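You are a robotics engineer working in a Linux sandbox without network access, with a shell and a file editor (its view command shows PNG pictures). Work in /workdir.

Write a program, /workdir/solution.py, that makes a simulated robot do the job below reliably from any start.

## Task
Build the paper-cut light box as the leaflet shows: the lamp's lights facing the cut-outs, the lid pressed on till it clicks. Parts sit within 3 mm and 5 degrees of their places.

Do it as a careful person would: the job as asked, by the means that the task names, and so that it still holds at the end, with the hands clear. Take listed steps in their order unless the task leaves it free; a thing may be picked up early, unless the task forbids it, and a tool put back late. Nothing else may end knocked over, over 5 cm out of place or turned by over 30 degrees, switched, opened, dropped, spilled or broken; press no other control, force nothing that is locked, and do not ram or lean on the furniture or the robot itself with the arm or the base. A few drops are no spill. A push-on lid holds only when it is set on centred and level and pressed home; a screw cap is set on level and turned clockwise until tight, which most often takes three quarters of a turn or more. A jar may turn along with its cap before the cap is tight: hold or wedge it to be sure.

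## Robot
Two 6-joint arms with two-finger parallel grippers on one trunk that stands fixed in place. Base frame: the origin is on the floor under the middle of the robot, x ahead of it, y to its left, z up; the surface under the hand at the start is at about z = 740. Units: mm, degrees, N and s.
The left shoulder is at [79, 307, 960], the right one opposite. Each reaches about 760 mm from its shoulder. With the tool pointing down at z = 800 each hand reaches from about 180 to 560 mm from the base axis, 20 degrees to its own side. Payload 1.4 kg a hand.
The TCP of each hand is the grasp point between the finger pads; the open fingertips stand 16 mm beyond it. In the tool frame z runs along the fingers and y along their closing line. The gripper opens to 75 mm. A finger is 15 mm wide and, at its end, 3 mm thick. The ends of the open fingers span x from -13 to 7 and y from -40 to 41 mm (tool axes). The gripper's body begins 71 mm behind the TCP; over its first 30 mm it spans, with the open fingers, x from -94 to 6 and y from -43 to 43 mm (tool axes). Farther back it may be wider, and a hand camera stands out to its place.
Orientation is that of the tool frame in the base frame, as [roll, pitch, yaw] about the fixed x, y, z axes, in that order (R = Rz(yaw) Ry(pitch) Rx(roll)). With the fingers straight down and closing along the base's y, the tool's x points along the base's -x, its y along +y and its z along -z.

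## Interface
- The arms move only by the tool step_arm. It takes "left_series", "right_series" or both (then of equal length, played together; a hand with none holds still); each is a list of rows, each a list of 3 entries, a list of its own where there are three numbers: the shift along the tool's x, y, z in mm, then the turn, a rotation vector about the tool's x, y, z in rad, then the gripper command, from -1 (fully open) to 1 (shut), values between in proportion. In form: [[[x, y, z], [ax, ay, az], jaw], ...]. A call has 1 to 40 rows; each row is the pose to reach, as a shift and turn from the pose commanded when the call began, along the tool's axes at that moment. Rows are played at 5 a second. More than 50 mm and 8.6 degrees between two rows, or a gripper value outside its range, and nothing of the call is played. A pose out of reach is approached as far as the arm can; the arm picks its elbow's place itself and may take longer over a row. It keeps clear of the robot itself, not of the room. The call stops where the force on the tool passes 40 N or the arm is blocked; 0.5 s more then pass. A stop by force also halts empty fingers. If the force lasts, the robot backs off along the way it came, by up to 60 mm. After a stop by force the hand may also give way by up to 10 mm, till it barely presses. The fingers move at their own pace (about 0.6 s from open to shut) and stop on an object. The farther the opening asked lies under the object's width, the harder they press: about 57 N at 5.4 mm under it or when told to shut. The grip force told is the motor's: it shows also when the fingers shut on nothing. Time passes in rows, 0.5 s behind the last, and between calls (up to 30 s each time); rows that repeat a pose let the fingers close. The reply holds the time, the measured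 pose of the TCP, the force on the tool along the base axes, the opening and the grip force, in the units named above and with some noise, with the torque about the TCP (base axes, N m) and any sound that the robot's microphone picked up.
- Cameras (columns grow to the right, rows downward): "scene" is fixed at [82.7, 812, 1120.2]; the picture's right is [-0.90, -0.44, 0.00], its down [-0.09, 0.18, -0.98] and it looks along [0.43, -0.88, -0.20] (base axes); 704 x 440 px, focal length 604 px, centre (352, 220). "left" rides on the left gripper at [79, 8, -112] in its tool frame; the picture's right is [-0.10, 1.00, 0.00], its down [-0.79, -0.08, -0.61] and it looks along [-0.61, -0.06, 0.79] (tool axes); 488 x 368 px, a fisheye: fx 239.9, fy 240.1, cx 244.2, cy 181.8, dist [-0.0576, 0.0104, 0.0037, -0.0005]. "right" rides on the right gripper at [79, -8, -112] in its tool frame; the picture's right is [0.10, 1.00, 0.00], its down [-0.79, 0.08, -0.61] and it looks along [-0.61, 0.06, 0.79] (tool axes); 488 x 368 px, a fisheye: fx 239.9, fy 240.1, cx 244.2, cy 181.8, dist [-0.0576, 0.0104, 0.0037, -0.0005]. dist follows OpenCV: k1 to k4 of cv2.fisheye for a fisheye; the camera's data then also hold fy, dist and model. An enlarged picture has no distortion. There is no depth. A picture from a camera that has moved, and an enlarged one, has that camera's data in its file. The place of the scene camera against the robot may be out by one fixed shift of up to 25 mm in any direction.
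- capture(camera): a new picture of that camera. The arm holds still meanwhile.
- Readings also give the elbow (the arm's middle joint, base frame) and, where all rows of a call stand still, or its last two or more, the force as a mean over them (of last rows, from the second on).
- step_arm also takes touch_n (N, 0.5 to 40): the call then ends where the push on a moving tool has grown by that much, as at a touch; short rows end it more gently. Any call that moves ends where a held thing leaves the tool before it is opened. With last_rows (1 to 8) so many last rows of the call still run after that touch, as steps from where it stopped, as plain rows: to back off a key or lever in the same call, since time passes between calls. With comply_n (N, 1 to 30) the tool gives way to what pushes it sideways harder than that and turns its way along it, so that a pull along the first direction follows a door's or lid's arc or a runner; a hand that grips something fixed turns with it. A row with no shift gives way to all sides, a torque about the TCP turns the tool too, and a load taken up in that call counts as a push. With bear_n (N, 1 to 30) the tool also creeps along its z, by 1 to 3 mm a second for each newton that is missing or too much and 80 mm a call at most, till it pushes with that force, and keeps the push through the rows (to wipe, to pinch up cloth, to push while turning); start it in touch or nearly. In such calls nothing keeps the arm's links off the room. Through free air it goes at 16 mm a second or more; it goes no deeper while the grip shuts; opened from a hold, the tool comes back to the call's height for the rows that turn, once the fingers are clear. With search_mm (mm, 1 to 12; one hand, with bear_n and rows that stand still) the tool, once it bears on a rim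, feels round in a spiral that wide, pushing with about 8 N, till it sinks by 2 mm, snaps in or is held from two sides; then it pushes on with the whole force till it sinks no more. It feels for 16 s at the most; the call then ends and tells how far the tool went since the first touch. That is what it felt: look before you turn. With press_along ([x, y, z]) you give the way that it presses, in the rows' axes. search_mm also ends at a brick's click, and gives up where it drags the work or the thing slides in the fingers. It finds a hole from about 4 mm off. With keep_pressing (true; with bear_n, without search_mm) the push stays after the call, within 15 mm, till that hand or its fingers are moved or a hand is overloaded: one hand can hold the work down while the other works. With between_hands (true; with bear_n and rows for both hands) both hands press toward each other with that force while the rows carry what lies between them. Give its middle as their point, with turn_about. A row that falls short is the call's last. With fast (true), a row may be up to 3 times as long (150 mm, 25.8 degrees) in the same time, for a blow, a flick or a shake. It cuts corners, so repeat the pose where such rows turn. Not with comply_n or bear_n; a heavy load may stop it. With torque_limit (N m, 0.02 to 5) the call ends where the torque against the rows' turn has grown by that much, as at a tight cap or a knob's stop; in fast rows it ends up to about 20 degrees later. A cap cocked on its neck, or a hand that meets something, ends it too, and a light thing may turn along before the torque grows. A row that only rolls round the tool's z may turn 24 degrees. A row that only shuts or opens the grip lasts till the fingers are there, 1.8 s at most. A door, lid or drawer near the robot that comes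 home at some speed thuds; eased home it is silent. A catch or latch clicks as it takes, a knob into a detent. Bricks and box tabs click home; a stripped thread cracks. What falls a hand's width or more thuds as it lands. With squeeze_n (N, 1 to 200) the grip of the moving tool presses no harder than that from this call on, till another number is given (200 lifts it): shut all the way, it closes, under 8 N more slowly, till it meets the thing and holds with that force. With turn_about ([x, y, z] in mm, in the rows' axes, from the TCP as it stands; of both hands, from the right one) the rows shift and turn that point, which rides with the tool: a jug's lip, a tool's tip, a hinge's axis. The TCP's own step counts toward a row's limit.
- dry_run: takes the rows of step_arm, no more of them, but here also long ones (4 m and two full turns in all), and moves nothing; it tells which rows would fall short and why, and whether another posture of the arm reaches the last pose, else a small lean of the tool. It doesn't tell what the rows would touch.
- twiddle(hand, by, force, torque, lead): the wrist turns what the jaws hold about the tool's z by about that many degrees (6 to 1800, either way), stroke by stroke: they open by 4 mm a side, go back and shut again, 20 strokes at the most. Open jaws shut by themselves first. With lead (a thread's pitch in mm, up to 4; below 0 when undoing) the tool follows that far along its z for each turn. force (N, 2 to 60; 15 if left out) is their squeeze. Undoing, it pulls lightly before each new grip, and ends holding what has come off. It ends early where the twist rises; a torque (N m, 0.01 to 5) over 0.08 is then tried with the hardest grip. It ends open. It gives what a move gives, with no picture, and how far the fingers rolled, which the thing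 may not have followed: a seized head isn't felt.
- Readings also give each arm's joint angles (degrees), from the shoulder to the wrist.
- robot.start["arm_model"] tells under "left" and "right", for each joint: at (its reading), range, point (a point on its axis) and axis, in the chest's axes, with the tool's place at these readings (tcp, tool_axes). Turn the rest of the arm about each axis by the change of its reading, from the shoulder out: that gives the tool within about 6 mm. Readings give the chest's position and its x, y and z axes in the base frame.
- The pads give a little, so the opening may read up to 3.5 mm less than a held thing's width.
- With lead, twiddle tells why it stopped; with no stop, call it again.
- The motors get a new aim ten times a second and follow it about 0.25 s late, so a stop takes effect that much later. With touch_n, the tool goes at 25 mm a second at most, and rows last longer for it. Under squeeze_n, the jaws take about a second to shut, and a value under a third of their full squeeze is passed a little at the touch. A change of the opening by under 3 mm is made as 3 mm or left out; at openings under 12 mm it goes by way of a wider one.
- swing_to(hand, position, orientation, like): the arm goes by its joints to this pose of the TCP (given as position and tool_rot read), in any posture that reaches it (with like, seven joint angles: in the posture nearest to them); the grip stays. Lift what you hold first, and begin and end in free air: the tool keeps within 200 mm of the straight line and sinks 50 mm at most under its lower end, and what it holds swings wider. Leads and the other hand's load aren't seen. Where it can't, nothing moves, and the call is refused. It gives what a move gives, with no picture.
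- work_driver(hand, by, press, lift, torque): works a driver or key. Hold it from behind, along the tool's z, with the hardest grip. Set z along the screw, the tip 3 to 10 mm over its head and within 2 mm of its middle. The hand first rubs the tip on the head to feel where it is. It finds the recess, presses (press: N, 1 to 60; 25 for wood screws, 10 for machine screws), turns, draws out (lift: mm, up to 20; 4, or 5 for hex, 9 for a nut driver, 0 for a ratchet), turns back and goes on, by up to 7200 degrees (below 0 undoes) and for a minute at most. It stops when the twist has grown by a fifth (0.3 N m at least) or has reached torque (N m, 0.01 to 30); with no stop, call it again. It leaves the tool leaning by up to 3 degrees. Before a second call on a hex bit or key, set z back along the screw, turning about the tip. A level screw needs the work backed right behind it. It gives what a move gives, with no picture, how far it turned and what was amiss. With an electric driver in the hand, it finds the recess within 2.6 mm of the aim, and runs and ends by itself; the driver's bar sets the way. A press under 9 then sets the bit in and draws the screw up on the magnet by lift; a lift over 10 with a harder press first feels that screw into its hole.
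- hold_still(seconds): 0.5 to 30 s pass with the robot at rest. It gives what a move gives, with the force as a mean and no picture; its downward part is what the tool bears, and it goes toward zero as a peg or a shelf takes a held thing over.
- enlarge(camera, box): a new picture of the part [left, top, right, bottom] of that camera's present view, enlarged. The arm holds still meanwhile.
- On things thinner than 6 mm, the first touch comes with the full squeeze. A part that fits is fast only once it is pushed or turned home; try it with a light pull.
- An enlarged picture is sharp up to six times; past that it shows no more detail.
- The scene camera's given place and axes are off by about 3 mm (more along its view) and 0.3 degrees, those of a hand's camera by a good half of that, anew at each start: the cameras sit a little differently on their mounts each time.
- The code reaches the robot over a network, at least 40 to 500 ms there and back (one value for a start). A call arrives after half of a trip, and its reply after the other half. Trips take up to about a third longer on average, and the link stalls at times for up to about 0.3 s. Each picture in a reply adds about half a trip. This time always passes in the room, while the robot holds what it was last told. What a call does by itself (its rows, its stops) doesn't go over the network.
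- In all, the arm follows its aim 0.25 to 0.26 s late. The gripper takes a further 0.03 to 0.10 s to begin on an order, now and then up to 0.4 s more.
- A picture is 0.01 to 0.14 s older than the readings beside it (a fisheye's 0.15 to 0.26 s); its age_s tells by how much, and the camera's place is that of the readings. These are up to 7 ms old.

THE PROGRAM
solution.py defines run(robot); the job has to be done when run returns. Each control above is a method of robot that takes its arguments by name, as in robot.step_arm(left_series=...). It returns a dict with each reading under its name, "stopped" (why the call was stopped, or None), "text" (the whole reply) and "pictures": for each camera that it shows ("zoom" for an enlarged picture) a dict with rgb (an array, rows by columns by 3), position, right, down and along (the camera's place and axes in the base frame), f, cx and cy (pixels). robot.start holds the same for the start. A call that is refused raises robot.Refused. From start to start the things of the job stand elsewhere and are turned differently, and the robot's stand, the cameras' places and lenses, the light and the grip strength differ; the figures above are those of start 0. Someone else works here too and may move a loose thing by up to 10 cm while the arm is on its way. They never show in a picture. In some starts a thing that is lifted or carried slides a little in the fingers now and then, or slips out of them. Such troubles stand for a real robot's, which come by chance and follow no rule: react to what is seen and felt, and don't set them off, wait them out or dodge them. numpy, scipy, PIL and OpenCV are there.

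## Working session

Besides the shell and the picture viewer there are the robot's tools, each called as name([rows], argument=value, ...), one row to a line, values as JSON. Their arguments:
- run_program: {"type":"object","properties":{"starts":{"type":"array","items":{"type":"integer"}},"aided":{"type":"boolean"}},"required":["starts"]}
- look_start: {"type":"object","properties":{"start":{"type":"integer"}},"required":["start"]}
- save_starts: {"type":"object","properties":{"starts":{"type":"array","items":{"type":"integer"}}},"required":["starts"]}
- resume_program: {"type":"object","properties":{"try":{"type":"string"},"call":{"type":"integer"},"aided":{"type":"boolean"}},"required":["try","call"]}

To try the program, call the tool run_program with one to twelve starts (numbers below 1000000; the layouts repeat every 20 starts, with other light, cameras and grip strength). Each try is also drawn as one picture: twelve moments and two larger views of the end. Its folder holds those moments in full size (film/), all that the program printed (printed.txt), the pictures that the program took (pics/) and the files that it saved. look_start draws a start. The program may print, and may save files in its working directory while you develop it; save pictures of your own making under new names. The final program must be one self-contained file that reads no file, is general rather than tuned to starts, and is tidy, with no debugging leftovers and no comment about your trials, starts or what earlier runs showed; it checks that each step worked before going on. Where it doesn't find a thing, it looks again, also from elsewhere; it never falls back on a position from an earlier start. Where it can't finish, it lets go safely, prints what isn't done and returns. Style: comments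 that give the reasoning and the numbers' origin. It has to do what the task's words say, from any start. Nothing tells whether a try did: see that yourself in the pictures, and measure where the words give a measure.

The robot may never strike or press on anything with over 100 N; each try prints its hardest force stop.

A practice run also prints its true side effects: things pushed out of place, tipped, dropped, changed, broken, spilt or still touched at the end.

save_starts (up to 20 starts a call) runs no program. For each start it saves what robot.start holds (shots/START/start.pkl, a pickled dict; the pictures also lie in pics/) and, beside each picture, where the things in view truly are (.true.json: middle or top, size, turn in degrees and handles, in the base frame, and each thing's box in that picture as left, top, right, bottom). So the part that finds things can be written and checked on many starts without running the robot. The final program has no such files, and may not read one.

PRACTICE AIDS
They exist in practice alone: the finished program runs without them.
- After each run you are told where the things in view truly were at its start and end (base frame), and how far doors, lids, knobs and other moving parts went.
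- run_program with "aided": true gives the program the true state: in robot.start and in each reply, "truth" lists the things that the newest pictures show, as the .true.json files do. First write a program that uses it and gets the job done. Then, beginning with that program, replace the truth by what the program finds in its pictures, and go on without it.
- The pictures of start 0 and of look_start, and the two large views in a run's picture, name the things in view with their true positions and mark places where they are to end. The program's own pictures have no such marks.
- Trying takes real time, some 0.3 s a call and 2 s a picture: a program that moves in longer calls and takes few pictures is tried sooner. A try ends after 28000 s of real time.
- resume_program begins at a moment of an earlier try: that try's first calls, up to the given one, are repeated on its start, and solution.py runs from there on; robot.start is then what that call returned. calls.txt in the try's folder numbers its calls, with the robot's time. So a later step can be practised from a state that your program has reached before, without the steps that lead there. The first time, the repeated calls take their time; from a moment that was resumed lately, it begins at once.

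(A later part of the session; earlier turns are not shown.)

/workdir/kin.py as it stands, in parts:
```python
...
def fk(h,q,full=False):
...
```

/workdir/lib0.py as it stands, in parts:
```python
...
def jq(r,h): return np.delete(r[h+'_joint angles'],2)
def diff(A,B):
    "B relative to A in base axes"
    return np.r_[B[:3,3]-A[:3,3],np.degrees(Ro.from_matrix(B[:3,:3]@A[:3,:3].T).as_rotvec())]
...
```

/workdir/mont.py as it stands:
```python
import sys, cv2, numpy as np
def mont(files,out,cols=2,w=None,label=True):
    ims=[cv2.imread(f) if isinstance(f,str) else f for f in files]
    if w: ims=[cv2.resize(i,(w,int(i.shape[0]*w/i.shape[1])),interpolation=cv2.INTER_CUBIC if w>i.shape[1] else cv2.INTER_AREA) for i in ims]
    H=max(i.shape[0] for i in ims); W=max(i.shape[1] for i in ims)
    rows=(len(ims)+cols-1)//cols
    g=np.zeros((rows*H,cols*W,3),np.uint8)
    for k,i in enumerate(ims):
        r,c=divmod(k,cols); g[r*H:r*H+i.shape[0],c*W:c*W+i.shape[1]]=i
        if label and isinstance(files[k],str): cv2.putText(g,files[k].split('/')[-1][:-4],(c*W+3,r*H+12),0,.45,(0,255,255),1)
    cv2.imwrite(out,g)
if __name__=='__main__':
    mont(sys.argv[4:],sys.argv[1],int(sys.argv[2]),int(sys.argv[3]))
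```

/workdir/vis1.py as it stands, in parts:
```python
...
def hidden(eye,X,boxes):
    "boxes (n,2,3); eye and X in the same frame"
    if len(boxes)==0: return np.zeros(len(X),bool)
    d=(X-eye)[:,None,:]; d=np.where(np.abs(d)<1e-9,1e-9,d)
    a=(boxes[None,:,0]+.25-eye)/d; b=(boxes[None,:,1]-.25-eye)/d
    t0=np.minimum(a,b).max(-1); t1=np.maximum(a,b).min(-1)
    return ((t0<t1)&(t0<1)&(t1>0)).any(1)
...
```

View /workdir/pics/m1.png

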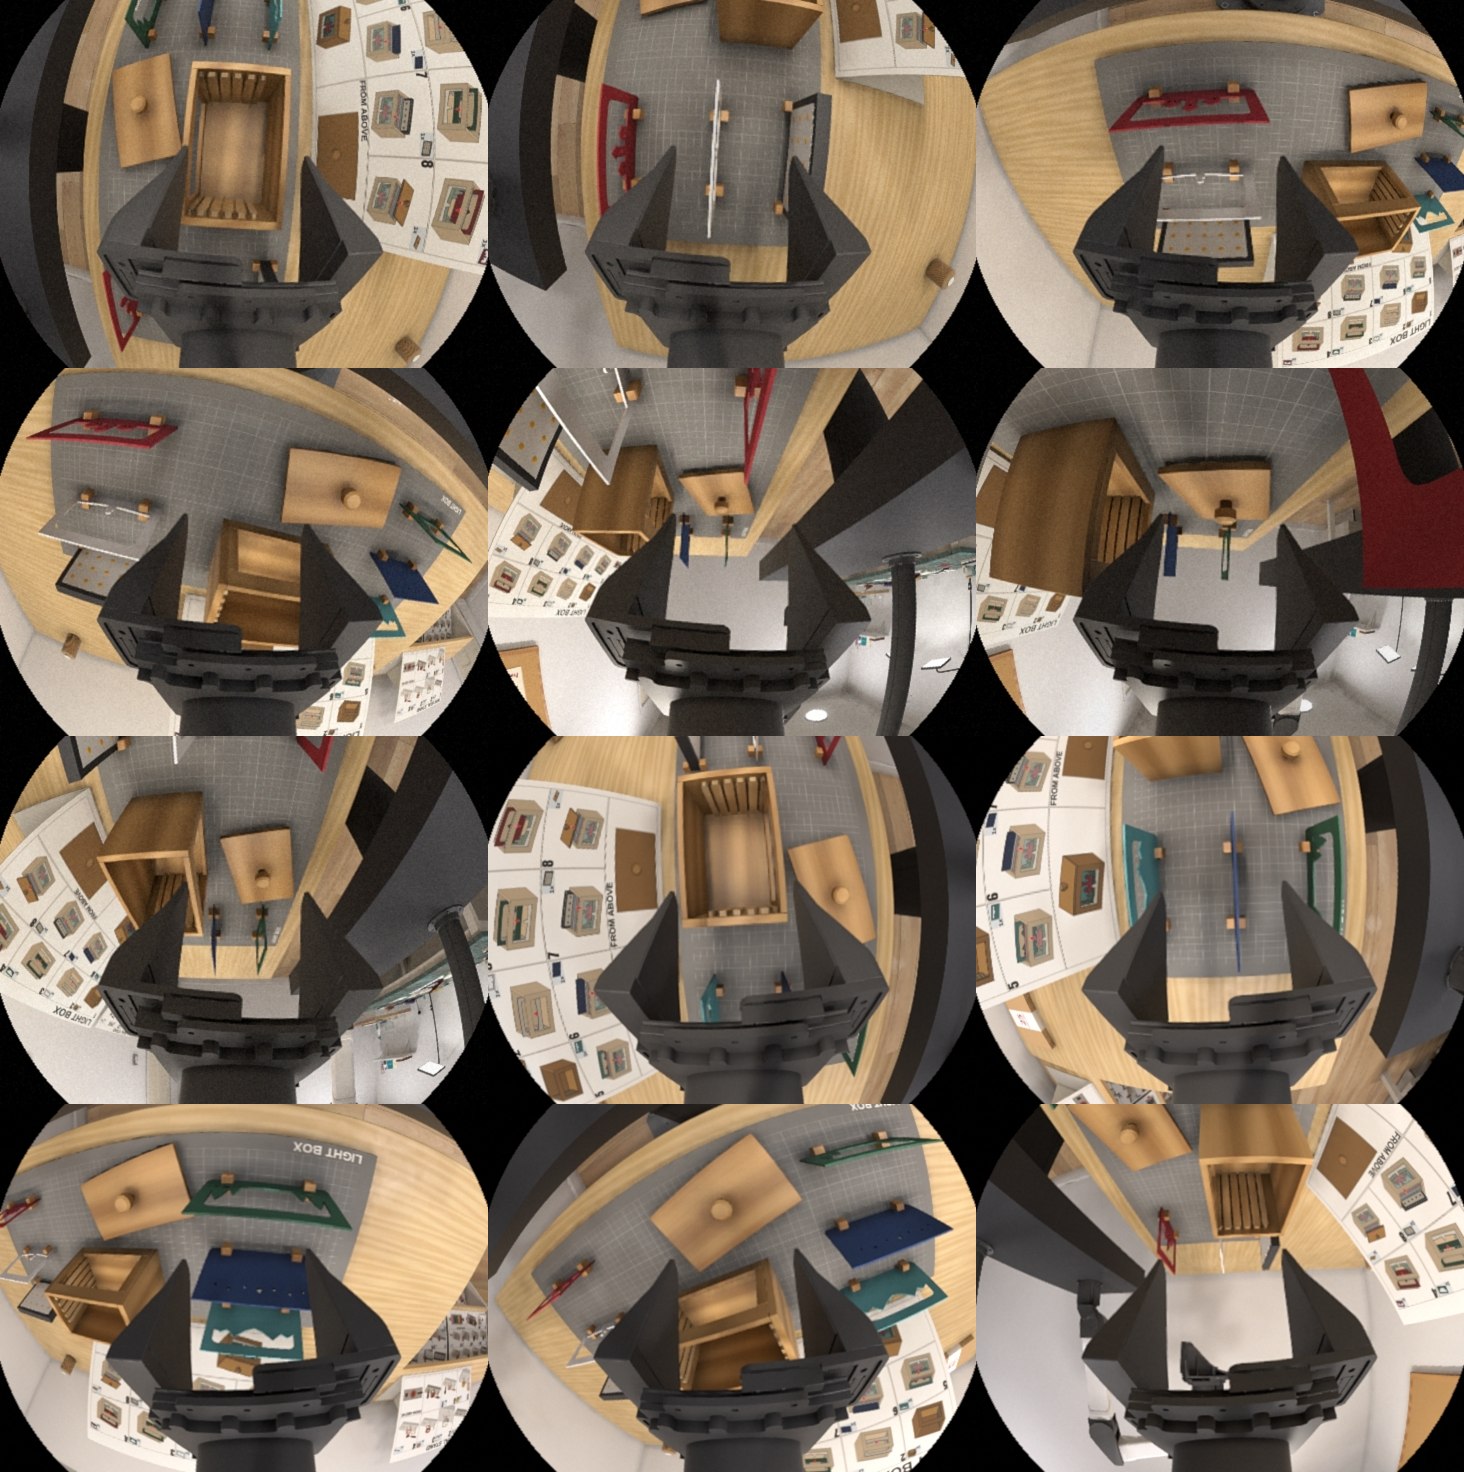

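```bash
cd /workdir && python3 -c "
import pickle,json,glob,numpy as np,cv2
from lib0 import *
from mont import mont
ims=[]
for s in range(20):
    d=pickle.load(open(f'shots/{s}/start.pkl','rb'))
    T={}
    for f in glob.glob(f'shots/{s}/pics/*.true.json'):
        for t in json.load(open(f))['things']: T[t['name']]=t
    e=[np.linalg.norm(fk(h,jq(d,h))[:3,3]-d[h+'_position']) for h in('left','right')]
    print(s,d['chest position'],np.round(e,1),d['left_position'],d['right_position'],[(n,t['centre'],t['size']) for n,t in T.items() if 'cut-out' not in n and 'light box' not in n and 'lamp panel' not in n])
    ims.append(d['pictures']['scene']['rgb'][...,::-1])
print(d.keys()); print({k:v for k,v in d['pictures']['left'].items() if k!='rgb'})
mont(ims,'pics/m1.png',4,420)
"
```

```text
0 [-0.1, -0.0, 960.1] [0.1 0.2] [300.0, 402.4, 1002.8] [307.9, -246.2, 1004.5] []
1 [0.1, 0.0, 960.0] [0.2 0.2] [265.9, 62.6, 1006.2] [228.8, -503.3, 1003.0] []
2 [0.1, 0.1, 960.0] [0.3 0.5] [303.9, 140.4, 1005.1] [271.7, -448.1, 1000.9] []
3 [-0.1, 0.2, 960.0] [0.6 0.2] [253.1, 476.2, 1001.9] [270.8, -448.3, 1001.7] []
4 [-0.1, -0.1, 960.0] [0.2 0.3] [246.2, 482.6, 1000.9] [275.4, -440.3, 1001.5] []
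5 [-0.0, 0.1, 960.0] [0.3 0.3] [265.7, 52.3, 1007.0] [284.7, -171.6, 1004.6] []
6 [-0.1, 0.1, 960.2] [0.1 0.3] [271.1, 456.8, 1001.7] [256.0, -469.7, 1003.0] []
7 [-0.1, -0.2, 959.9] [0.5 0.4] [328.2, 220.6, 1004.9] [277.9, -443.0, 1001.1] []
8 [-0.0, 0.1, 960.1] [0.3 0.4] [261.9, 78.1, 1026.2] [255.5, -476.2, 1004.2] []
9 [-0.0, 0.1, 960.0] [0.5 0.2] [255.5, 98.6, 1004.6] [283.7, -173.3, 1005.0] []
10 [0.1, -0.0, 960.1] [0.2 0.3] [266.4, 64.5, 1006.5] [320.8, -230.4, 1004.8] []
11 [-0.2, -0.0, 960.0] [0.2 0.4] [259.4, 87.3, 1005.8] [289.3, -163.3, 1005.4] []
12 [0.1, -0.1, 959.9] [0.2 0.3] [270.2, 39.9, 1006.7] [334.8, -256.1, 1005.4] []
13 [-0.1, 0.0, 960.3] [0.3 0.4] [303.1, 137.2, 1005.3] [287.9, -167.2, 1004.7] []
14 [-0.0, 0.1, 960.0] [0.5 0.3] [215.9, 494.2, 1030.9] [294.4, -416.5, 1002.9] []
15 [0.1, -0.0, 960.0] [0.3 0.2] [291.4, 411.8, 1002.3] [218.9, -503.1, 1004.1] []
16 [-0.1, -0.1, 959.9] [0.2 0.4] [270.0, 453.4, 1001.4] [296.7, -149.0, 1005.3] []
17 [0.0, -0.1, 960.3] [0.3 0.2] [252.6, 474.9, 1001.5] [273.0, -452.0, 1003.1] []
18 [-0.0, 0.1, 960.0] [0.4 0.5] [304.9, 133.5, 1005.5] [256.5, -468.4, 1025.5] []
19 [0.0, -0.0, 960.1] [0.5 0.2] [305.9, 300.1, 1000.8] [277.8, -279.7, 1004.2] []
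dict_keys(['stopped', 'text', 'time_s', 'left_position', 'left_tool_rot', 'left_wrist_force', 'left_torque', 'left_gripper_width', 'left_grip_force', 'left_joint angles', 'left_elbow', 'right_position', 'right_tool_rot', 'right_wrist_force', 'right_torque', 'right_gripper_width', 'right_grip_force', 'right_joint angles', 'right_elbow', 'chest position', 'chest axes', 'pictures', 'arm_model'])
{'position': array([ 226. ,  309.7, 1112.7]), 'right': array([ 0.1 ,  0.99, -0.01]), 'down': array([ 0.79, -0.07,  0.61]), 'along': array([ 0.61, -0.07, -0.79]), 'f': 239.9, 'cx': 244.2, 'cy': 181.8, 'fy': 240.1, 'dist': array([-0.06,  0.01,  0.  , -0.  ]), 'model': 'fisheye', 'age_s': 0.174}
```

View /workdir/pics/m1.png

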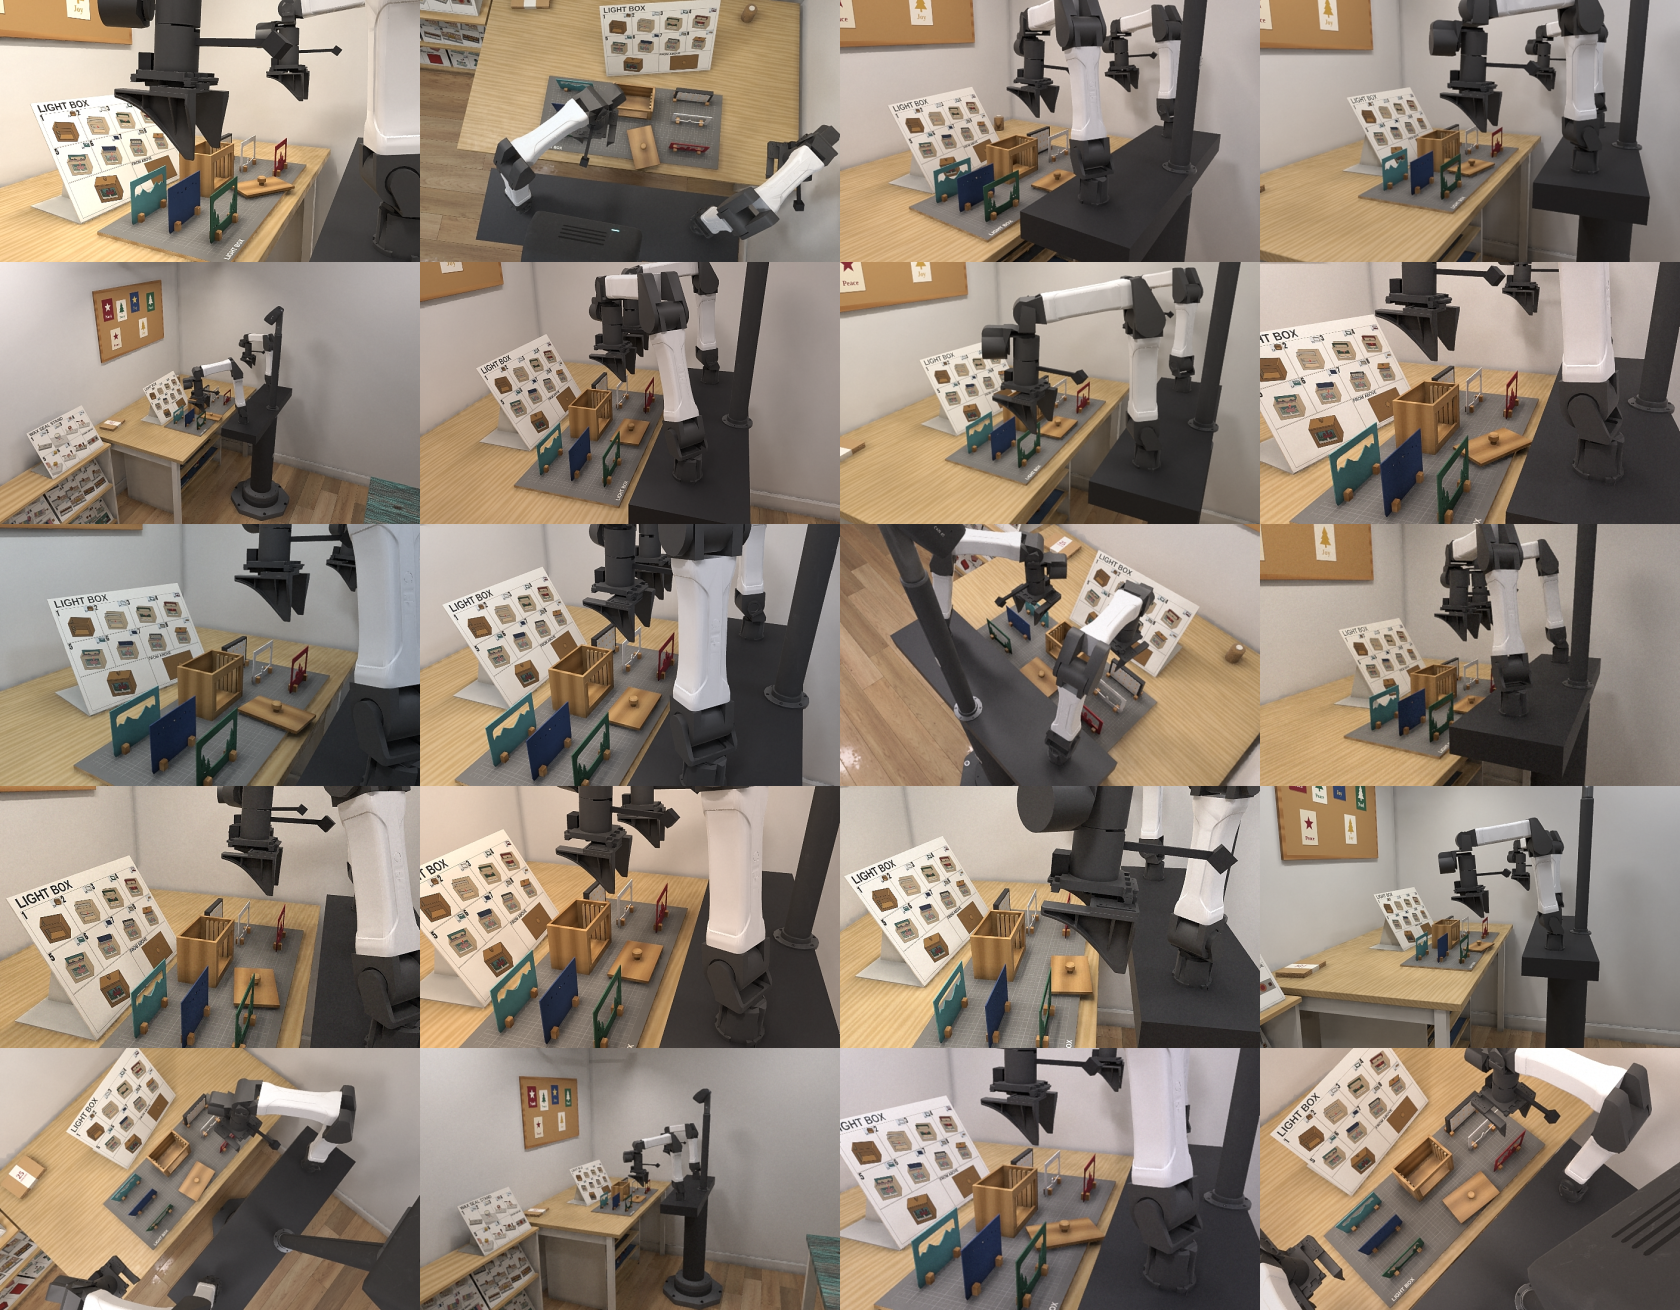

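```bash
mkdir -p /workdir/src && cd /workdir && python3 -c "
import pickle,numpy as np
L=pickle.load(open('runs/006_start12/log.pkl','rb'))
np.set_printoptions(precision=6,suppress=True)
for p in L[:3]: print({k:v for k,v in p.items() if k not in('rgb','last')})
print(L[0]['last']['text'])
print(np.load('runs/006_start12/stair.npy')[[0,1,2,10,20,41,42,43,50,60,70,80,90]].round(2))
"
cat > src/a_geometry.py <<'EOF'
"""Builds the paper-cut light box: five cut-outs, the lamp panel, then the lid.

The slots catch a cut-out within 2.5 mm, while the arms are read up to some degrees wrong and
stick in their joints. So nothing is placed by the readings alone: the hand cameras fit the
edges of the kit's parts, one hand carries and the other watches, and each move is corrected
by what is seen. Units are mm and degrees. Unless said otherwise, poses are 4x4 matrices in
the board's frame: origin in the middle of the mat, x away from the robot, y left, z up.
"""
import itertools

import cv2
import numpy as np
from numpy.linalg import inv, norm
from scipy.optimize import least_squares
from scipy.sparse.csgraph import dijkstra
from scipy.spatial.transform import Rotation


class Trouble(Exception):
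    """A step did not work and could not be mended where it failed."""


# ---------------------------------------------------------------------------------- geometry

def turn(axis, degrees):
    """Rotation matrices about axis 0, 1 or 2."""
    angle = np.radians(degrees)
    i, j = (axis + 1) % 3, (axis + 2) % 3
    R = np.zeros(np.shape(angle) + (3, 3))
    R[..., axis, axis] = 1
    R[..., i, i] = R[..., j, j] = np.cos(angle)
    R[..., j, i], R[..., i, j] = np.sin(angle), -np.sin(angle)
    return R


def pose(place=(0, 0, 0), R=np.eye(3)):
    place = np.asarray(place, float)
    T = np.zeros(np.broadcast_shapes(place.shape[:-1], R.shape[:-2]) + (4, 4))
    T[..., :3, :3], T[..., :3, 3], T[..., 3, 3] = R, place, 1
    return T


def twist(v):
    """The pose for a shift and a rotation vector (six numbers)."""
    v = np.array(v, float)
    return pose(v[..., :3], Rotation.from_rotvec(v[..., 3:], degrees=True).as_matrix())


def gap(A, B):
    """The shift and rotation vector that lead from pose A to pose B, along A's axes."""
    D = inv(A) @ B
    spin = Rotation.from_matrix(D[..., :3, :3]).as_rotvec(degrees=True)
    return np.concatenate([D[..., :3, 3], spin], -1)


def spun(T, vectors):
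    return vectors @ np.swapaxes(T[..., :3, :3], -1, -2)


def moved(T, points):
    return spun(T, np.asarray(points, float)) + T[..., None, :3, 3]


def raised(T, height):
    return pose(np.multiply.outer(height, [0, 0, 1])) @ T


def backed(T, distance):
    """A tool pose drawn back along the fingers."""
    return T @ pose(np.multiply.outer(distance, [0, 0, -1]))


def unit(v):
    return v / np.maximum(norm(v, axis=-1, keepdims=True), 1e-9)


def grid(*axes):
    return np.stack(np.meshgrid(*axes, indexing='ij'), -1).reshape(-1, len(axes)).astype(float)


def span(reach, step):
    count = int(round(reach / step))
    return np.arange(-count, count + 1) * step


# ------------------------------------------------------------------------------ the kit's shapes
# All sizes are the kit's own, measured from enlarged pictures of its parts. Each part has its
# origin in the middle of its underside and its long side along y.

def outline(corners):
    return list(zip(corners, corners[1:] + corners[:1]))


def level_outline(x, y, z):
    return outline([(-x, -y, z), (x, -y, z), (x, y, z), (-x, y, z)])


def uprights(xs, ys, low, high):
    return [((x, y, low), (x, y, high)) for x in xs for y in ys]


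class Shape:
    """Edge points to match in pictures, blocks that hide them, and a hull to keep clear of."""

    def __init__(self, edges, blocks, step=4):
        points, ways = [], []
        for a, b in np.array(edges, float):
            count = max(1, round(norm(b - a) / step))
            points += [a + (b - a) * (k + .5) / count for k in range(count)]
            ways += [unit(b - a)] * count
        self.points, self.ways = np.array(points), np.array(ways)
        self.blocks = np.array(blocks, float)
        self.hull = np.array([self.blocks[:, 0].min(0), self.blocks[:, 1].max(0)])
        self.corners = grid(*self.hull.T)


MAT = (150, 350)                       # half sizes
HOLDERS = [(20, -225), (-90, 225), (-90, -225), (100, 225), (5, 225)]
LAMP_HOLDER = (115, -225)
HOLDER_HEIGHT = 18
FRAME_MARK = (60, 0)                   # the frame's place on the mat; it stands loose there
RIM, RIB_TOP, FLOOR = 116, 108, 6      # heights in the frame
SLOTS = -35 + 13 * np.arange(5)        # x of the cut-outs' slots, from the window backward
LAMP_BAY = 33.3
LID_LIP, LID_PLATE, KNOB_MIDDLE, KNOB_TOP, KNOB_RADIUS = 7, 13, 29.5, 38, 12


def board_shape():
    edges = level_outline(*MAT, 0)
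    blocks = [[(-MAT[0], -MAT[1], -8), (*MAT, 0)]]
    feet = [(x, y + dy, 1.4) for x, y in HOLDERS for dy in (-45, 45)]
    feet += [(LAMP_HOLDER[0], LAMP_HOLDER[1] + dy, 8.3) for dy in (-63, 63)]
    for (x, y, half_gap), side in itertools.product(feet, (-1, 1)):
        near, far = x + side * half_gap, x + side * (half_gap + 10)
        edges += uprights([far], (y - 6, y + 6), 0, HOLDER_HEIGHT - 2)
        edges += [((far, y - 6, 0), (far, y + 6, 0))]
        edges += [((near, y + dy, 0), (far, y + dy, 0)) for dy in (-6, 6)]
        blocks.append([(min(near, far), y - 6, 0), (max(near, far), y + 6, HOLDER_HEIGHT)])
    return Shape(edges, blocks, step=6)


def frame_shape():
    edges = level_outline(48, 78, RIM) + level_outline(42, 70, RIM) + level_outline(48, 78, 0)
    edges += uprights((-48, 48), (-78, 78), 0, RIM)
    for x in (-48, -42):               # the window, outside and inside
        edges += outline([(x, -59.7, 18), (x, 59.7, 18), (x, 59.7, 95), (x, -59.7, 95)])
    blocks = [[(42, -78, 0), (48, 78, RIM)], [(-48, -78, 0), (48, 78, FLOOR)],
              [(-48, -78, 0), (-42, 78, 18)], [(-48, -78, 95), (-42, 78, RIM)]]
    ribs = list(zip(np.r_[-42, SLOTS + 1.4], np.r_[SLOTS - 1.4, 25]))
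    for side in (-1, 1):
        for x0, x1, y0, y1, top in [(-48, 48, 70, 78, RIM), (-48, -42, 59.7, 78, RIM)] + [
                (a, b, 65, 72, RIB_TOP - 4) for a, b in ribs]:
            low, high = sorted((side * y0, side * y1))
            blocks.append([(x0, low, 0), (x1, high, top)])
        edges += uprights(np.ravel(ribs)[1:], [side * 65], FLOOR, RIB_TOP - 4)
        for a, b in ribs[1:5]:         # the ribs' tops, chamfered by 2 mm
            edges += outline([(x, side * y, RIB_TOP) for x, y in
                              ((a + 2, 65), (b - 2, 65), (b - 2, 70), (a + 2, 70))])
    return Shape(edges, blocks)


def panel_shape(thickness, width, height):
    """A cut-out or the lamp: a plate whose lower corners are cut off by 3 x 7 mm."""
    x, y = thickness / 2, width / 2
    rim = [(3 - y, 0), (y - 3, 0), (y, 7), (y, height), (-y, height), (-y, 7)]
    edges = [edge for face in (-x, x) for edge in outline([(face, *corner) for corner in rim])]
    edges += [((-x, end, height), (x, end, height)) for end in (-y, y)]
    return Shape(edges, [[(-x, 3 - y, 0), (x, y - 3, height)], [(-x, -y, 7), (x, y, height)]])


def lid_shape():
    edges = level_outline(48, 78, LID_PLATE) + level_outline(48, 78, LID_LIP)
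    edges += uprights((-48, 48), (-78, 78), LID_LIP, LID_PLATE)
    return Shape(edges, [[(-48, -78, LID_LIP), (48, 78, LID_PLATE)],
                         [(-39, -67, 0), (39, 67, LID_LIP)],
                         [(-11, -11, LID_PLATE), (11, 11, KNOB_TOP)]])


class Body:
    """A thing with a pose. A held or fitted part rides on its parent: a hand or the frame."""

    def __init__(self, name, shape, place):
        self.name, self.shape, self.place, self.parent = name, shape, place, None

    @property
    def pose(self):
        return self.place if self.parent is None else self.parent.pose @ self.place

    def attach(self, parent):
        now = self.pose
        self.place, self.parent = now if parent is None else inv(parent.pose) @ now, parent


# -------------------------------------------------------------------------------- the arm's build
# Link lengths and joint ranges are those of robot.start["arm_model"]. The third of the seven
# joint readings is a constant, so q has six entries. side is +1 for left and -1 for right.

LOWEST = np.array([-148., -88, 30, -88, 2, -118])   # the elbow, straight at 14, stays bent
HIGHEST = np.array([173., 118, 175, 88, 178, 118])
UPPER_ARM, FOREARM, WRIST, HAND = 264, np.array([245, 0, 60.]), 74, np.array([44, 0, 166.3])
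TOOL_AXES = np.array([[0, 0, 1], [0, 1, 0], [-1, 0, 0.]])


def chain(side, q):
    """The tool's pose in the base frame, and the places of the joints and the wrist's motor."""
    q = np.moveaxis(np.asarray(q, float), -1, 0)
    R = turn(2, -side * q[0])
    joints = [np.array([60, 300 * side, 960]) + R @ [20, 0, 0]]
    for angle, link in ((q[1], [0, 0, UPPER_ARM]), (q[2] - 90, FOREARM), (q[3], [WRIST, 0, 0])):
        R = R @ turn(1, angle)
        joints.append(joints[-1] + R @ link)
    joints.append(joints[3] + R @ [0, 0, 45])
    R = R @ turn(2, side * (q[4] - 90)) @ turn(0, -side * q[5]) @ TOOL_AXES
    return pose(joints[3] + R @ HAND, R), np.stack(joints, -2)


def joints_for(side, T):
    """The elbow-up joint angles for a tool pose in the base frame; too far gives a straight arm."""
    R = T[..., :3, :3]
    x, y, z = np.moveaxis(T[..., :3, 3] - R @ HAND - [60, 300 * side, 960], -1, 0)
    heading = np.degrees(np.arctan2(y, x))
    R = turn(2, -heading) @ R @ TOOL_AXES.T
    swing = np.degrees(np.arcsin(np.clip(R[..., 1, 0], -1, 1)))
    pitch = np.arctan2(-R[..., 2, 0], R[..., 0, 0])
    R = turn(2, -swing) @ turn(1, -np.degrees(pitch)) @ R
    roll = np.degrees(np.arctan2(R[..., 2, 1], R[..., 1, 1]))
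    out, up = np.hypot(x, y) - 20 - WRIST * np.cos(pitch), z + WRIST * np.sin(pitch)
    a, b = UPPER_ARM, norm(FOREARM)
    bend = np.arccos(np.clip((out ** 2 + up ** 2 - a * a - b * b) / (2 * a * b), -1, 1))
    shoulder = np.arctan2(out, up) - np.arctan2(b * np.sin(bend), a + b * np.cos(bend))
    elbow = bend + np.arctan2(FOREARM[2], FOREARM[0])
    shoulder, elbow, pitch = np.degrees([shoulder, elbow, pitch])
    return np.stack([-side * heading, shoulder, elbow, pitch - shoulder - elbow + 90,
                     90 + side * swing, -side * roll], -1)


def leeway(q):
    """Degrees left to the nearest joint limit."""
    return np.minimum(q - LOWEST, HIGHEST - q).min(-1)


def gripper_balls(side, opening):
    """Balls (x, y, z, radius) in the tool's frame that fill the gripper and its camera."""
    # A finger is a triangle with its straight edge at x = 6.5: x, z, radius, half thickness.
    finger = [(.5, 10, 6.5, 2), (-1, 1, 7.5, 2), (-11, 0, 6.5, 2), (-2, -11, 8.5, 4),
              (-21, -11, 8, 4), (-4, -26, 10.5, 7), (-33, -22, 9, 6), (-47, -34, 10, 8),
              (-22, -36, 12, 9), (-6, -48, 12.5, 11), (-65, -45, 11, 10), (-85, -54, 11, 11),
              (-36, -54, 14, 12)]
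    balls = [(x, way * (opening / 2 + half), z, radius)
             for x, z, radius, half in finger for way in (-1, 1)]
    wide = max(36, opening / 2 + 10)
    balls += [(x, y, -84, 20) for x in (-78, -44, -10) for y in (-wide, 0, wide)]
    balls += [(-44, 0, z, 34) for z in (-115, -142)]
    balls += [(x, 5 * side, -124, 10) for x in (5, 25, 45, 65)] + [(88, 8 * side, -124, 21)]
    return np.array(balls, float)


def link_balls(joints):
    """Balls that fill the upper arm, the forearm and the wrist."""
    blend = [np.eye(5)[k] * (1 - t) + np.eye(5)[k + 1] * t
             for k, count in ((0, 6), (1, 6), (2, 2)) for t in np.arange(count) / count]
    centres = np.array(blend + [np.eye(5)[3], np.eye(5)[4]]) @ joints
    return centres, np.r_[[48] * 8, [42] * 4, [38] * 4]
EOF
cat > src/b_vision.py <<'EOF'


# ------------------------------------------------------------------------------------- vision

class Shot:
    """One picture of a hand camera, whole (fisheye) or enlarged (pinhole)."""

    def __init__(self, arm, picture):
        self.arm, self.rgb = arm, picture['rgb']
        self.dist = picture.get('dist') if picture.get('model') == 'fisheye' else None
        self.focal = np.array([picture['f'], picture.get('fy', picture['f'])])
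        self.centre = np.array([picture['cx'], picture['cy']]) - .5
        self.zoom = picture['f'] / 240
        # Logarithms make an edge's strength the same under any brightness and colour cast.
        light = np.log(cv2.GaussianBlur(self.rgb.astype(np.float32), (0, 0), .6) + 12)
        red, green, blue = cv2.split(light)
        self.tones = cv2.merge([(red + green + blue) / 3, 1.5 * (red - blue),
                                1.5 * (green - (red + blue) / 2)])
        self.maps = {}

    def pixels(self, points):
        """Where points given in the camera's frame appear."""
        flat, depth = points[..., :2], points[..., 2:]
        if self.dist is None:
            return flat / np.maximum(depth, 1e-3) * self.focal + self.centre
        off_axis = np.hypot(flat[..., :1], flat[..., 1:]) + 1e-9
        angle = np.arctan2(off_axis, depth)
        bend = np.polyval([*self.dist[::-1], 1], angle * angle)
        return flat * (angle * bend / off_axis) * self.focal + self.centre

    def project(self, points, camera=None):
        return self.pixels(moved(inv(self.arm.camera if camera is None else camera), points))

    def shows(self, pixels):
        height, width = self.rgb.shape[:2]
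        u, v = pixels[..., 0], pixels[..., 1]
        inside = (u > 3) & (u < width - 4) & (v > 3) & (v < height - 4)
        if self.dist is not None:      # the fisheye's picture is a disc
            inside &= np.hypot(u - self.centre[0], v - self.centre[1]) < .97 * self.focal[0]
        return inside

    def sample(self, pixels):
        where = pixels.astype(np.float32).reshape(len(pixels), -1, 2)
        found = cv2.remap(self.tones, where, None, cv2.INTER_CUBIC,
                          borderMode=cv2.BORDER_REPLICATE)
        return found.reshape(pixels.shape[:-1] + (3,))

    def traces(self, T, points, ways):
        """For edge points of a body at pose T: pixels, unit normals, and pixels per mm of edge."""
        to_camera = inv(self.arm.camera) @ T
        points = moved(to_camera, points)
        pixels = self.pixels(points)
        along = self.pixels(points + spun(to_camera, ways)) - pixels
        return pixels, unit(along)[..., ::-1] * [-1, 1], norm(along, axis=-1)

    def nearest_edge(self, pixels, normals, reach):
        """How far along each normal the likeliest edge lies, and a weight for its strength."""
        steps = np.arange(-np.ceil(reach) - 1, np.ceil(reach) + 1.01, .5)
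        line = pixels[:, None] + steps[:, None] * normals[:, None]
        beside = 1.2 * normals[:, None, ::-1] * [-1, 1]
        profile = sum(self.sample(line + k * beside) for k in (-1, 0, 1)) / 3
        slope = norm(profile[:, 2:] - profile[:, :-2], axis=-1)
        before, here, after, steps = slope[:, :-2], slope[:, 1:-1], slope[:, 2:], steps[2:-2]
        merit = np.minimum(here, .25) * np.exp(-(steps / reach) ** 2)
        merit *= (here >= before) & (here > after)
        best = np.arange(len(pixels)), merit.argmax(1)
        a, b, c = before[best], here[best], after[best]
        offset = steps[best[1]] + np.clip(.25 * (a - c) / np.minimum(a - 2 * b + c, -1e-6), -.5, .5)
        # Grain makes slopes of about 0.02 a pixel; a clear edge has 0.08 or more.
        return offset, np.clip((b - .02) / .06, 0, 1) * (merit[best] > 0)

    def edge_maps(self, blur):
        """Blurred edge strength above its surroundings, for twelve directions of the normal."""
        if blur not in self.maps:
            gx, gy = (cv2.Sobel(self.tones, -1, *order, scale=1 / 8) for order in ((1, 0), (0, 1)))
            straight, slanted = (gx * gx - gy * gy).sum(2), 2 * (gx * gy).sum(2)
            maps = []
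            for angle in np.arange(12) * np.pi / 6:
                power = np.maximum(straight * np.cos(angle) + slanted * np.sin(angle), 0)
                near = cv2.GaussianBlur(np.minimum(np.sqrt(power) / .12, 1), (0, 0), blur)
                maps.append(near - cv2.GaussianBlur(near, (0, 0), 4 * blur))
            self.maps[blur] = np.array(maps)
        return self.maps[blur]

    def rate(self, poses, points, ways, blur):
        """How well edge points fall on edges of their own direction, for many poses at once."""
        maps, scores = self.edge_maps(blur), []
        for batch in np.array_split(poses, 1 + len(poses) * len(points) // 100000):
            pixels, normals, scale = self.traces(batch, points, ways)
            seen = self.shows(pixels)
            u, v = np.moveaxis(np.where(seen[..., None], pixels + .5, 0).astype(int), -1, 0)
            way = np.rint(np.arctan2(normals[..., 1], normals[..., 0]) * 12 / np.pi).astype(int)
            scores.append((maps[way % 12, v, u] * seen * np.minimum(scale, 1.5)).sum(1))
        return np.concatenate(scores)


def behind_blocks(eye, points, blocks):
    rays = points - eye
    rays = np.where(abs(rays) < 1e-9, 1e-9, rays)[:, None]
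    # The blocks are shrunk a little, so that they don't hide the edges that lie on them.
    a, b = (blocks[:, 0] + .25 - eye) / rays, (blocks[:, 1] - .25 - eye) / rays
    enter, leave = np.minimum(a, b).max(-1), np.maximum(a, b).min(-1)
    return ((enter < leave) & (enter < 1) & (leave > 0)).any(1)


def behind_balls(eye, points, centres, radii):
    rays, centres = points - eye, centres - eye
    distance = norm(centres, axis=1)
    centres, radii, distance = (a[distance > radii] for a in (centres, radii, distance))
    along = unit(rays) @ centres.T
    nearest = np.clip(along, 0, norm(rays, axis=1)[:, None])
    return (distance ** 2 - 2 * nearest * along + nearest ** 2 < radii ** 2).any(1)


def peaks(scores, spots, apart, count):
    """The best spots, no two of them closer than apart (given for each coordinate)."""
    scores, best = scores.copy(), []
    while len(best) < count and np.isfinite(scores.max()):
        best.append(spots[scores.argmax()])
        scores[(abs(spots - best[-1]) <= apart).all(1)] = -np.inf
    return best


def sensitivity(T, points, pull):
    """How residuals with these gradients change with a twist of the pose T."""
    back = inv(T)
    pull = spun(back, pull)
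    return np.c_[pull, np.radians(np.cross(moved(back, points), pull))]


class Fit:
    """Moves hands and parts till their edges lie on those of the pictures.

    slack gives, for each body that may move, how far its place is expected to be off (six
    numbers along its own axes). All other bodies hold still and anchor the cameras.
    """

    def __init__(self, world, shots, slack):
        self.world, self.shots = world, shots
        self.slack = {body: np.array(sigma, float) for body, sigma in slack.items()}
        self.expected = self.state()

    def state(self):
        return {body: body.place for body in self.slack}

    def restore(self, state):
        for body, place in state.items():
            body.place = place

    def visible(self, shots):
        """For each shot and body, the edge points in view."""
        views = []
        for shot, body in itertools.product(shots, self.world.bodies):
            points = moved(body.pose, body.shape.points)
            index = np.flatnonzero(shot.shows(shot.project(points)))
            index = index[~self.world.hidden(shot.arm.camera[:3, 3], points[index])]
            if len(index):
                views.append((shot, body, body.shape.points[index], body.shape.ways[index]))
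        return views

    @staticmethod
    def match(view, reach):
        shot, body, points, ways = view
        pixels, normals, scale = shot.traces(body.pose, points, ways)
        offset, strength = shot.nearest_edge(pixels, normals, reach * shot.zoom ** .6)
        # Points that crowd into few pixels tell less than their number says.
        share = np.minimum(scale / shot.zoom, 1) * shot.shows(pixels)
        return pixels + offset[:, None] * normals, normals, offset, strength, share

    def descend(self, views, matches, reach):
        """One Gauss-Newton step; far matches count less (Cauchy weights)."""
        column = {body: slice(6 * k, 6 * k + 6) for k, body in enumerate(self.slack)}
        stiffness = np.concatenate([sigma ** -2 for sigma in self.slack.values()])
        matrix = np.diag(stiffness)
        force = -stiffness * np.concatenate([gap(self.expected[b], b.place) for b in self.slack])
        for (shot, body, points, _), (found, normals, _, strength, share) in zip(views, matches):
            points = moved(body.pose, points)
            probes = points + np.r_[np.zeros((1, 3)), .1 * np.eye(3)][:, None]
            misses = ((shot.project(probes) - found) * normals).sum(-1)
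            miss, pull = misses[0], (misses[1:] - misses[0]).T / .1
            jacobian = np.zeros((len(points), len(force)))
            for mover, sign in ((body, 1), (body.parent, 1), (shot.arm, -1)):
                if mover in column:
                    jacobian[:, column[mover]] += sign * sensitivity(mover.pose, points, pull)
            blur = shot.zoom ** .6
            weight = strength * share / (1 + (4 * miss / (reach * blur)) ** 2) / blur
            matrix += jacobian.T @ (jacobian * weight[:, None])
            force -= jacobian.T @ (weight * miss)
        step = np.linalg.solve(matrix, force)
        self.restore({body: body.place @ twist(step[column[body]]) for body in self.slack})

    def refine(self, reaches=(6, 4, 3, 2), shots=None):
        """Fits from the present poses and returns how many edge points then agree."""
        views = self.visible(shots or self.shots)
        for reach in reaches:
            matches = [self.match(view, reach) for view in views]
            for _ in range(2):
                self.descend(views, matches, reach)
        self.agree = dict.fromkeys(self.world.bodies, 0.)
        self.seen = dict.fromkeys(self.world.bodies, 0.)
        for view in views:
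            _, _, offset, strength, share = self.match(view, 2)
            near = np.exp(-(offset / view[0].zoom ** .6) ** 2)
            self.agree[view[1]] += (strength * share * near).sum()
            self.seen[view[1]] += share.sum()
        return sum(self.agree.values())

    def support(self, *bodies):
        """The share of these bodies' visible edges that the pictures confirm."""
        return sum(self.agree[b] for b in bodies) / max(sum(self.seen[b] for b in bodies), 15)

    def best_of(self, body, places, shots=None, reaches=(5, 3, 2)):
        """Tries a body at several places and keeps the fit that agrees best."""
        start, results = self.state(), []
        for place in places:
            self.restore({**start, body: place})
            results.append((self.refine(reaches, shots), self.state()))
        self.restore(max(results, key=lambda result: result[0])[1])

    def aim_camera(self, shot, reach):
        """Searches the turn of a hand's camera, within reach degrees, that fits the still parts."""
        arm = shot.arm
        views = [v for v in self.visible([shot]) if v[1].parent is not arm]
        if not views:
            return
        points = np.vstack([moved(body.pose, points) for _, body, points, _ in views])
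        ways = np.vstack([spun(body.pose, ways) for _, body, _, ways in views])
        every = 1 + len(points) // 250
        turns = grid([0], [0], [0], span(reach, .7), span(reach, .7), span(reach, 1.4))
        shifted = arm.camera @ twist(-turns) @ inv(arm.camera)
        scores = shot.rate(shifted, points[::every], ways[::every], 2)
        best = peaks(scores, turns, [0, 0, 0, 1.5, 1.5, 3], 2 + int(reach / 2))
        places = [arm.camera @ twist(spot) @ inv(arm.mount) for spot in best]
        self.best_of(arm, [arm.place] + places, [shot])

    def seek(self, body, reach, step, pivot=(0, 0, 0), count=4):
        """Searches a body's place on a grid of twists (half widths and steps) about a pivot."""
        spots = grid(*[span(r, s) for r, s in zip(reach, step)])
        centre = pose(pivot)
        poses, scores = body.pose @ centre @ twist(spots) @ inv(centre), np.zeros(len(spots))
        for shot in self.shots:
            if shot.dist is not None:
                eye = moved(inv(body.pose), [shot.arm.camera[:3, 3]])[0]
                index = np.flatnonzero(~behind_blocks(eye, body.shape.points, body.shape.blocks))
                index = index[::1 + len(index) // 70]
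                scores += shot.rate(poses, body.shape.points[index], body.shape.ways[index], 2.5)
        best = peaks(scores, spots, 1.5 * np.array(step), count)
        places = [body.place @ centre @ twist(spot) @ inv(centre) for spot in best]
        self.best_of(body, [body.place] + places, [s for s in self.shots if s.dist is not None])
EOF
cat > src/c_arm.py <<'EOF'


# -------------------------------------------------------------------------------- arm control

FRICTION = np.array([.4, 1.2, .9, .65, .95, .6])    # degrees by which a joint trails its aim
LEVERS = np.array([9, 9, 7, 5, 4, 3.])              # mm that the hand sweeps for each degree


class Arm(Body):
    """One arm. As a Body, its pose is the best knowledge of where the tool truly is."""

    def __init__(self, world, name, side):
        super().__init__(name, None, np.eye(4))
        self.world, self.side, self.opening = world, side, 75.
        start = world.robot.start
        self.offsets = np.zeros(6)     # true joint angles less the read ones
        self.slip = np.eye(4)          # what the offsets leave unexplained near the last look
        self.stations = []             # pairs of read joint angles and seen tool pose
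        self.note(start)
        picture = start['pictures'][name]
        axes = np.c_[picture['right'], picture['down'], picture['along']]
        camera = pose(picture['position'], Rotation.from_matrix(axes).as_matrix())
        self.mount = inv(chain(side, self.q)[0]) @ camera
        self.aim, self.way = self.q.copy(), np.zeros(6)
        # A joint rests at aim - sag - way * friction. Both are learned with a Kalman filter.
        self.trail = np.c_[np.zeros(6), FRICTION]
        self.doubt = np.tile(np.diag([.3, .09]), (6, 1, 1))

    @property
    def camera(self):
        return self.pose @ self.mount

    @property
    def load(self):
        return next((body for body in self.world.bodies if body.parent is self), None)

    def tool_at(self, q):
        return inv(self.world.board_pose) @ chain(self.side, q + self.offsets)[0] @ self.slip

    def joints_at(self, T):
        return joints_for(self.side, self.world.board_pose @ T @ inv(self.slip)) - self.offsets

    def balls(self, q, opening=None):
        """Centres and radii of balls that fill the arm at joint angles q."""
        tool, joints = chain(self.side, q + self.offsets)
        to_board = inv(self.world.board_pose)
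        gripper = gripper_balls(self.side, self.width if opening is None else opening)
        centres, radii = link_balls(joints)
        return (np.concatenate([moved(to_board, centres),
                                moved(to_board @ tool @ self.slip, gripper[:, :3])], -2),
                np.r_[radii, gripper[:, 3]])

    def note(self, reply):
        """Takes over a reply's readings. The tool's pose sharpens the rounded joint angles."""
        q = np.delete(reply[self.name + '_joint angles'], 2)
        R = Rotation.from_euler('xyz', reply[self.name + '_tool_rot'], degrees=True).as_matrix()
        tools = chain(self.side, q + np.r_[np.zeros((1, 6)), np.eye(6) * .1])[0]
        noise = np.array([.15] * 3 + [.07] * 3)
        jacobian = (gap(tools[0], tools[1:]) / .1 / noise).T
        miss = gap(tools[0], pose(reply[self.name + '_position'], R)) / noise
        self.q = q + np.linalg.solve(jacobian.T @ jacobian + np.eye(6) / .07 ** 2,
                                     jacobian.T @ miss)
        self.width = reply[self.name + '_gripper_width']
        self.place = self.tool_at(self.q)

    def send(self, aims, **options):
        """Plays joint aims as rows. A stop leaves the robot's own aim unknown, near the hand."""
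        jaw = 1 - self.opening / 37.5
        for first in range(0, len(aims), 40):
            batch = np.array(aims[first:first + 40])
            steps = gap(chain(self.side, self.aim)[0], chain(self.side, batch)[0])
            rows = [[step[:3].tolist(), np.radians(step[3:]).tolist(), jaw] for step in steps]
            reply = self.world.call('step_arm', **{self.name + '_series': rows}, **options)
            self.aim = batch[-1]
            if reply['stopped']:
                self.aim, self.way = self.q.copy(), np.zeros(6)
                break
        return reply

    def follow(self, path, free=True, **options):
        """Moves through joint angles, leading each joint by its friction.

        free says that nothing is touched, so that what the joints trail by can be learned.
        """
        start, at, aims = self.q, self.q, [self.aim]
        run = np.zeros(6)              # how far each joint was sent since it last turned back
        for q in path:
            step = q - at
            moving = abs(step) > np.where(np.sign(step) == self.way, .01, .12)
            run = np.where(moving & (np.sign(step) != self.way), 0, run) + moving * abs(step)
            self.way, at = np.where(moving, np.sign(step), self.way), np.where(moving, q, at)
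            aim = np.where(moving, q + self.trail[:, 0] + self.way * self.trail[:, 1], aims[-1])
            aims.append(np.clip(aim, LOWEST - [0, 0, 10, 0, 0, 0] + .3, HIGHEST - .3))
        reply = self.send(aims[1:] + aims[-1:], **options)
        self.doubt[:, 0, 0] += min(.1, .003 * abs(self.q - start).max())
        if free and not reply['stopped']:
            for j in np.flatnonzero(run):
                row = np.array([1, self.way[j]])
                self.doubt[j] += np.eye(2) * .004
                gain = self.doubt[j] @ row / (row @ self.doubt[j] @ row + .003)
                self.trail[j] += gain * (self.aim[j] - self.q[j] - row @ self.trail[j])
                self.doubt[j] -= np.outer(gain, row @ self.doubt[j])
            self.trail = np.clip(self.trail, [-3, .1], [3, 2.5])
        return reply

    def sweep(self, corners):
        """Goes from joint angles to joint angles, easing in and out of each leg."""
        path, at = [], self.q
        for corner in corners:
            # 50 mm by the levers is well inside a row's limits of 50 mm and 8.6 degrees.
            count = 2 + int(max(abs(corner - at) @ LEVERS / 50, abs(corner - at).sum() / 7) * 1.5)
            share = np.arange(1, count + 1) / count
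            path += list(at + np.outer(share * share * (3 - 2 * share), corner - at))
            at = corner
        return self.follow(path)

    def glide(self, T, step=8, **options):
        """Moves the tool along a straight line."""
        way = gap(self.pose, T)
        count = 1 + int(max(norm(way[:3]) / step, norm(way[3:]) / 2))
        path = self.joints_at(self.pose @ twist(np.outer(np.arange(1, count + 1) / count, way)))
        if leeway(path).min() < -4 or abs(np.diff(np.r_[[self.q], path], axis=0)).max() > 25:
            raise Trouble(f'the {self.name} arm cannot reach along its line')
        return self.follow(path, **options)

    def errors(self, tools, T, probes, tolerance):
        """How far probe points on the tool are from where pose T has them, in tolerances."""
        miss = (moved(tools, probes) - moved(T, probes)) / tolerance
        return miss.reshape(miss.shape[:-2] + (-1,))

    def settle(self, T, probes, tolerance, rounds=6):
        """Creeps to a pose. A joint that turns back lands less surely than one that goes on,
        so each round moves only the set of joints that promises the smallest error."""
        for _ in range(rounds):
            errors = self.errors(self.tool_at(self.q + np.r_[np.zeros((1, 6)), np.eye(6) * .1]),
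                                 T, probes, tolerance)
            error, jacobian = errors[0], (errors[1:] - errors[0]).T / .1
            if abs(error).max() < 1:
                return True
            choices = []
            for chosen in grid(*[(0, 1)] * 6)[1:]:
                active = jacobian * chosen
                step = -np.linalg.solve(active.T @ active + .1 * np.eye(6), active.T @ error)
                step = np.clip(self.q + step, LOWEST - [0, 0, 6, 0, 0, 0], HIGHEST) - self.q
                risk = np.where(np.sign(step) == self.way, .05, .15) * chosen
                choices.append((norm(error + active @ step) ** 2 + norm(active * risk) ** 2
                                + .1 * step @ step, step * chosen))
            step = min(choices, key=lambda choice: choice[0])[1]
            count = 1 + int(abs(step).sum() / 3)
            self.follow(self.q + np.outer(np.arange(1, count + 1) / count, step))
        return abs(self.errors(self.pose, T, probes, tolerance)).max() < 1

    def grip(self, opening, rows=3, **options):
        """Works the fingers and returns the opening that they come to."""
        self.opening = opening
        self.send([self.aim] * rows, **options)
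        return self.width

    def shoot(self, focus=None):
        """The whole picture and, given points of interest, an enlargement that holds them."""
        shots = [Shot(self, self.world.call('capture', camera=self.name)['pictures'][self.name])]
        return shots if focus is None else shots + self.enlarge(shots[0], focus)

    def enlarge(self, whole, focus):
        pixels = whole.project(focus)
        pixels = pixels[whole.shows(pixels)]
        if len(pixels) < 2:
            return []
        size = np.array(whole.rgb.shape[1::-1])
        half = np.clip(np.ptp(pixels, axis=0).max() / 2 + 12, 45, 120)
        middle = np.clip((pixels.min(0) + pixels.max(0)) / 2, half, size - half)
        reply = self.world.call('enlarge', camera=self.name,
                                box=np.r_[middle - half, middle + half].tolist())
        return [Shot(self, reply['pictures']['zoom'])]
EOF
```

```text
{'position': array([ 422.5,  -42.5, 1075.3]), 'right': array([0.9936, 0.0752, 0.0844]), 'down': array([ 0.07  , -0.9955,  0.0636]), 'along': array([ 0.0887, -0.0573, -0.9944]), 'f': 239.9, 'cx': 244.2, 'cy': 181.8, 'fy': 240.1, 'dist': array([-0.0576,  0.0104,  0.0037, -0.0005]), 'model': 'fisheye', 'age_s': 0.17, 'cam': 'right', 'box': None}
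{'position': array([ 422.6,  -42.5, 1075.3]), 'right': array([0.9936, 0.075 , 0.0841]), 'down': array([ 0.0698, -0.9955,  0.0636]), 'along': array([ 0.0885, -0.0574, -0.9944]), 'f': 405.5, 'cx': 272.1, 'cy': 332.7, 'age_s': 0.167, 'cam': 'right', 'box': [np.float64(123.92349637654814), np.float64(37.38498307937118), np.float64(343.92349637654814), np.float64(257.3849830793712)]}
{'position': array([ 422.6,  -42.5, 1075.3]), 'right': array([0.9936, 0.0749, 0.084 ]), 'down': array([ 0.0697, -0.9955,  0.0636]), 'along': array([ 0.0884, -0.0574, -0.9944]), 'f': 1001.9, 'cx': 270.9, 'cy': 717.0, 'age_s': 0.164, 'cam': 'right', 'box': [np.float64(193.93564579493125), np.float64(38.00871621817362), np.float64(283.93564579493125), np.float64(128.00871621817362)]}
time_s: 7.4
left_position: [292.6, 385.1, 1018.1]
left_tool_rot: [179.6, 4.4, -159.7]
left_wrist_force: [5.1, 1.1, 3.5]
left_mean force: [5.04, 0.85, 3.17]
left_torque: [0.04, 0.08, 0.09]
left_gripper_width: 75.1
left_grip_force: 0.1
left_joint angles: [-19.8, 0.9, 0.0, 94.4, 80.4, 90.4, 0.4]
left_elbow: [82.9, 308.1, 1224.0]
right_position: [434.1, -44.2, 937.7]
right_tool_rot: [178.0, -34.3, 90.8]
right_wrist_force: [-1.0, -2.0, 2.7]
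right_mean force: [-0.31, -1.19, 2.59]
right_torque: [-0.15, -0.03, 0.02]
right_gripper_width: 75.1
right_grip_force: 0.1
right_joint angles: [18.8, 25.3, 0.0, 96.2, 44.5, 58.3, 112.6]
right_elbow: [185.9, -257.2, 1199.0]
right joints allow a turn about the tool's z of: [0.0, -240.0]
chest position: [0.1, -0.1, 959.9]
chest axes: [[1.0, 0.0, 0.0], [0.0, 1.0, 0.0], [0.0, 0.0, 1.0]]Traceback (most recent call last):
  File "<string>", line 7, in <module>
    print(np.load('runs/006_start12/stair.npy')[[0,1,2,10,20,41,42,43,50,60,70,80,90]].round(2))
          ~~~~~~~~~~~~~~~~~~~~~~~~~~~~~~~~~~~~~^^^^^^^^^^^^^^^^^^^^^^^^^^^^^^^^^^^^^^^
IndexError: index 60 is out of bounds for axis 0 with size 59
```

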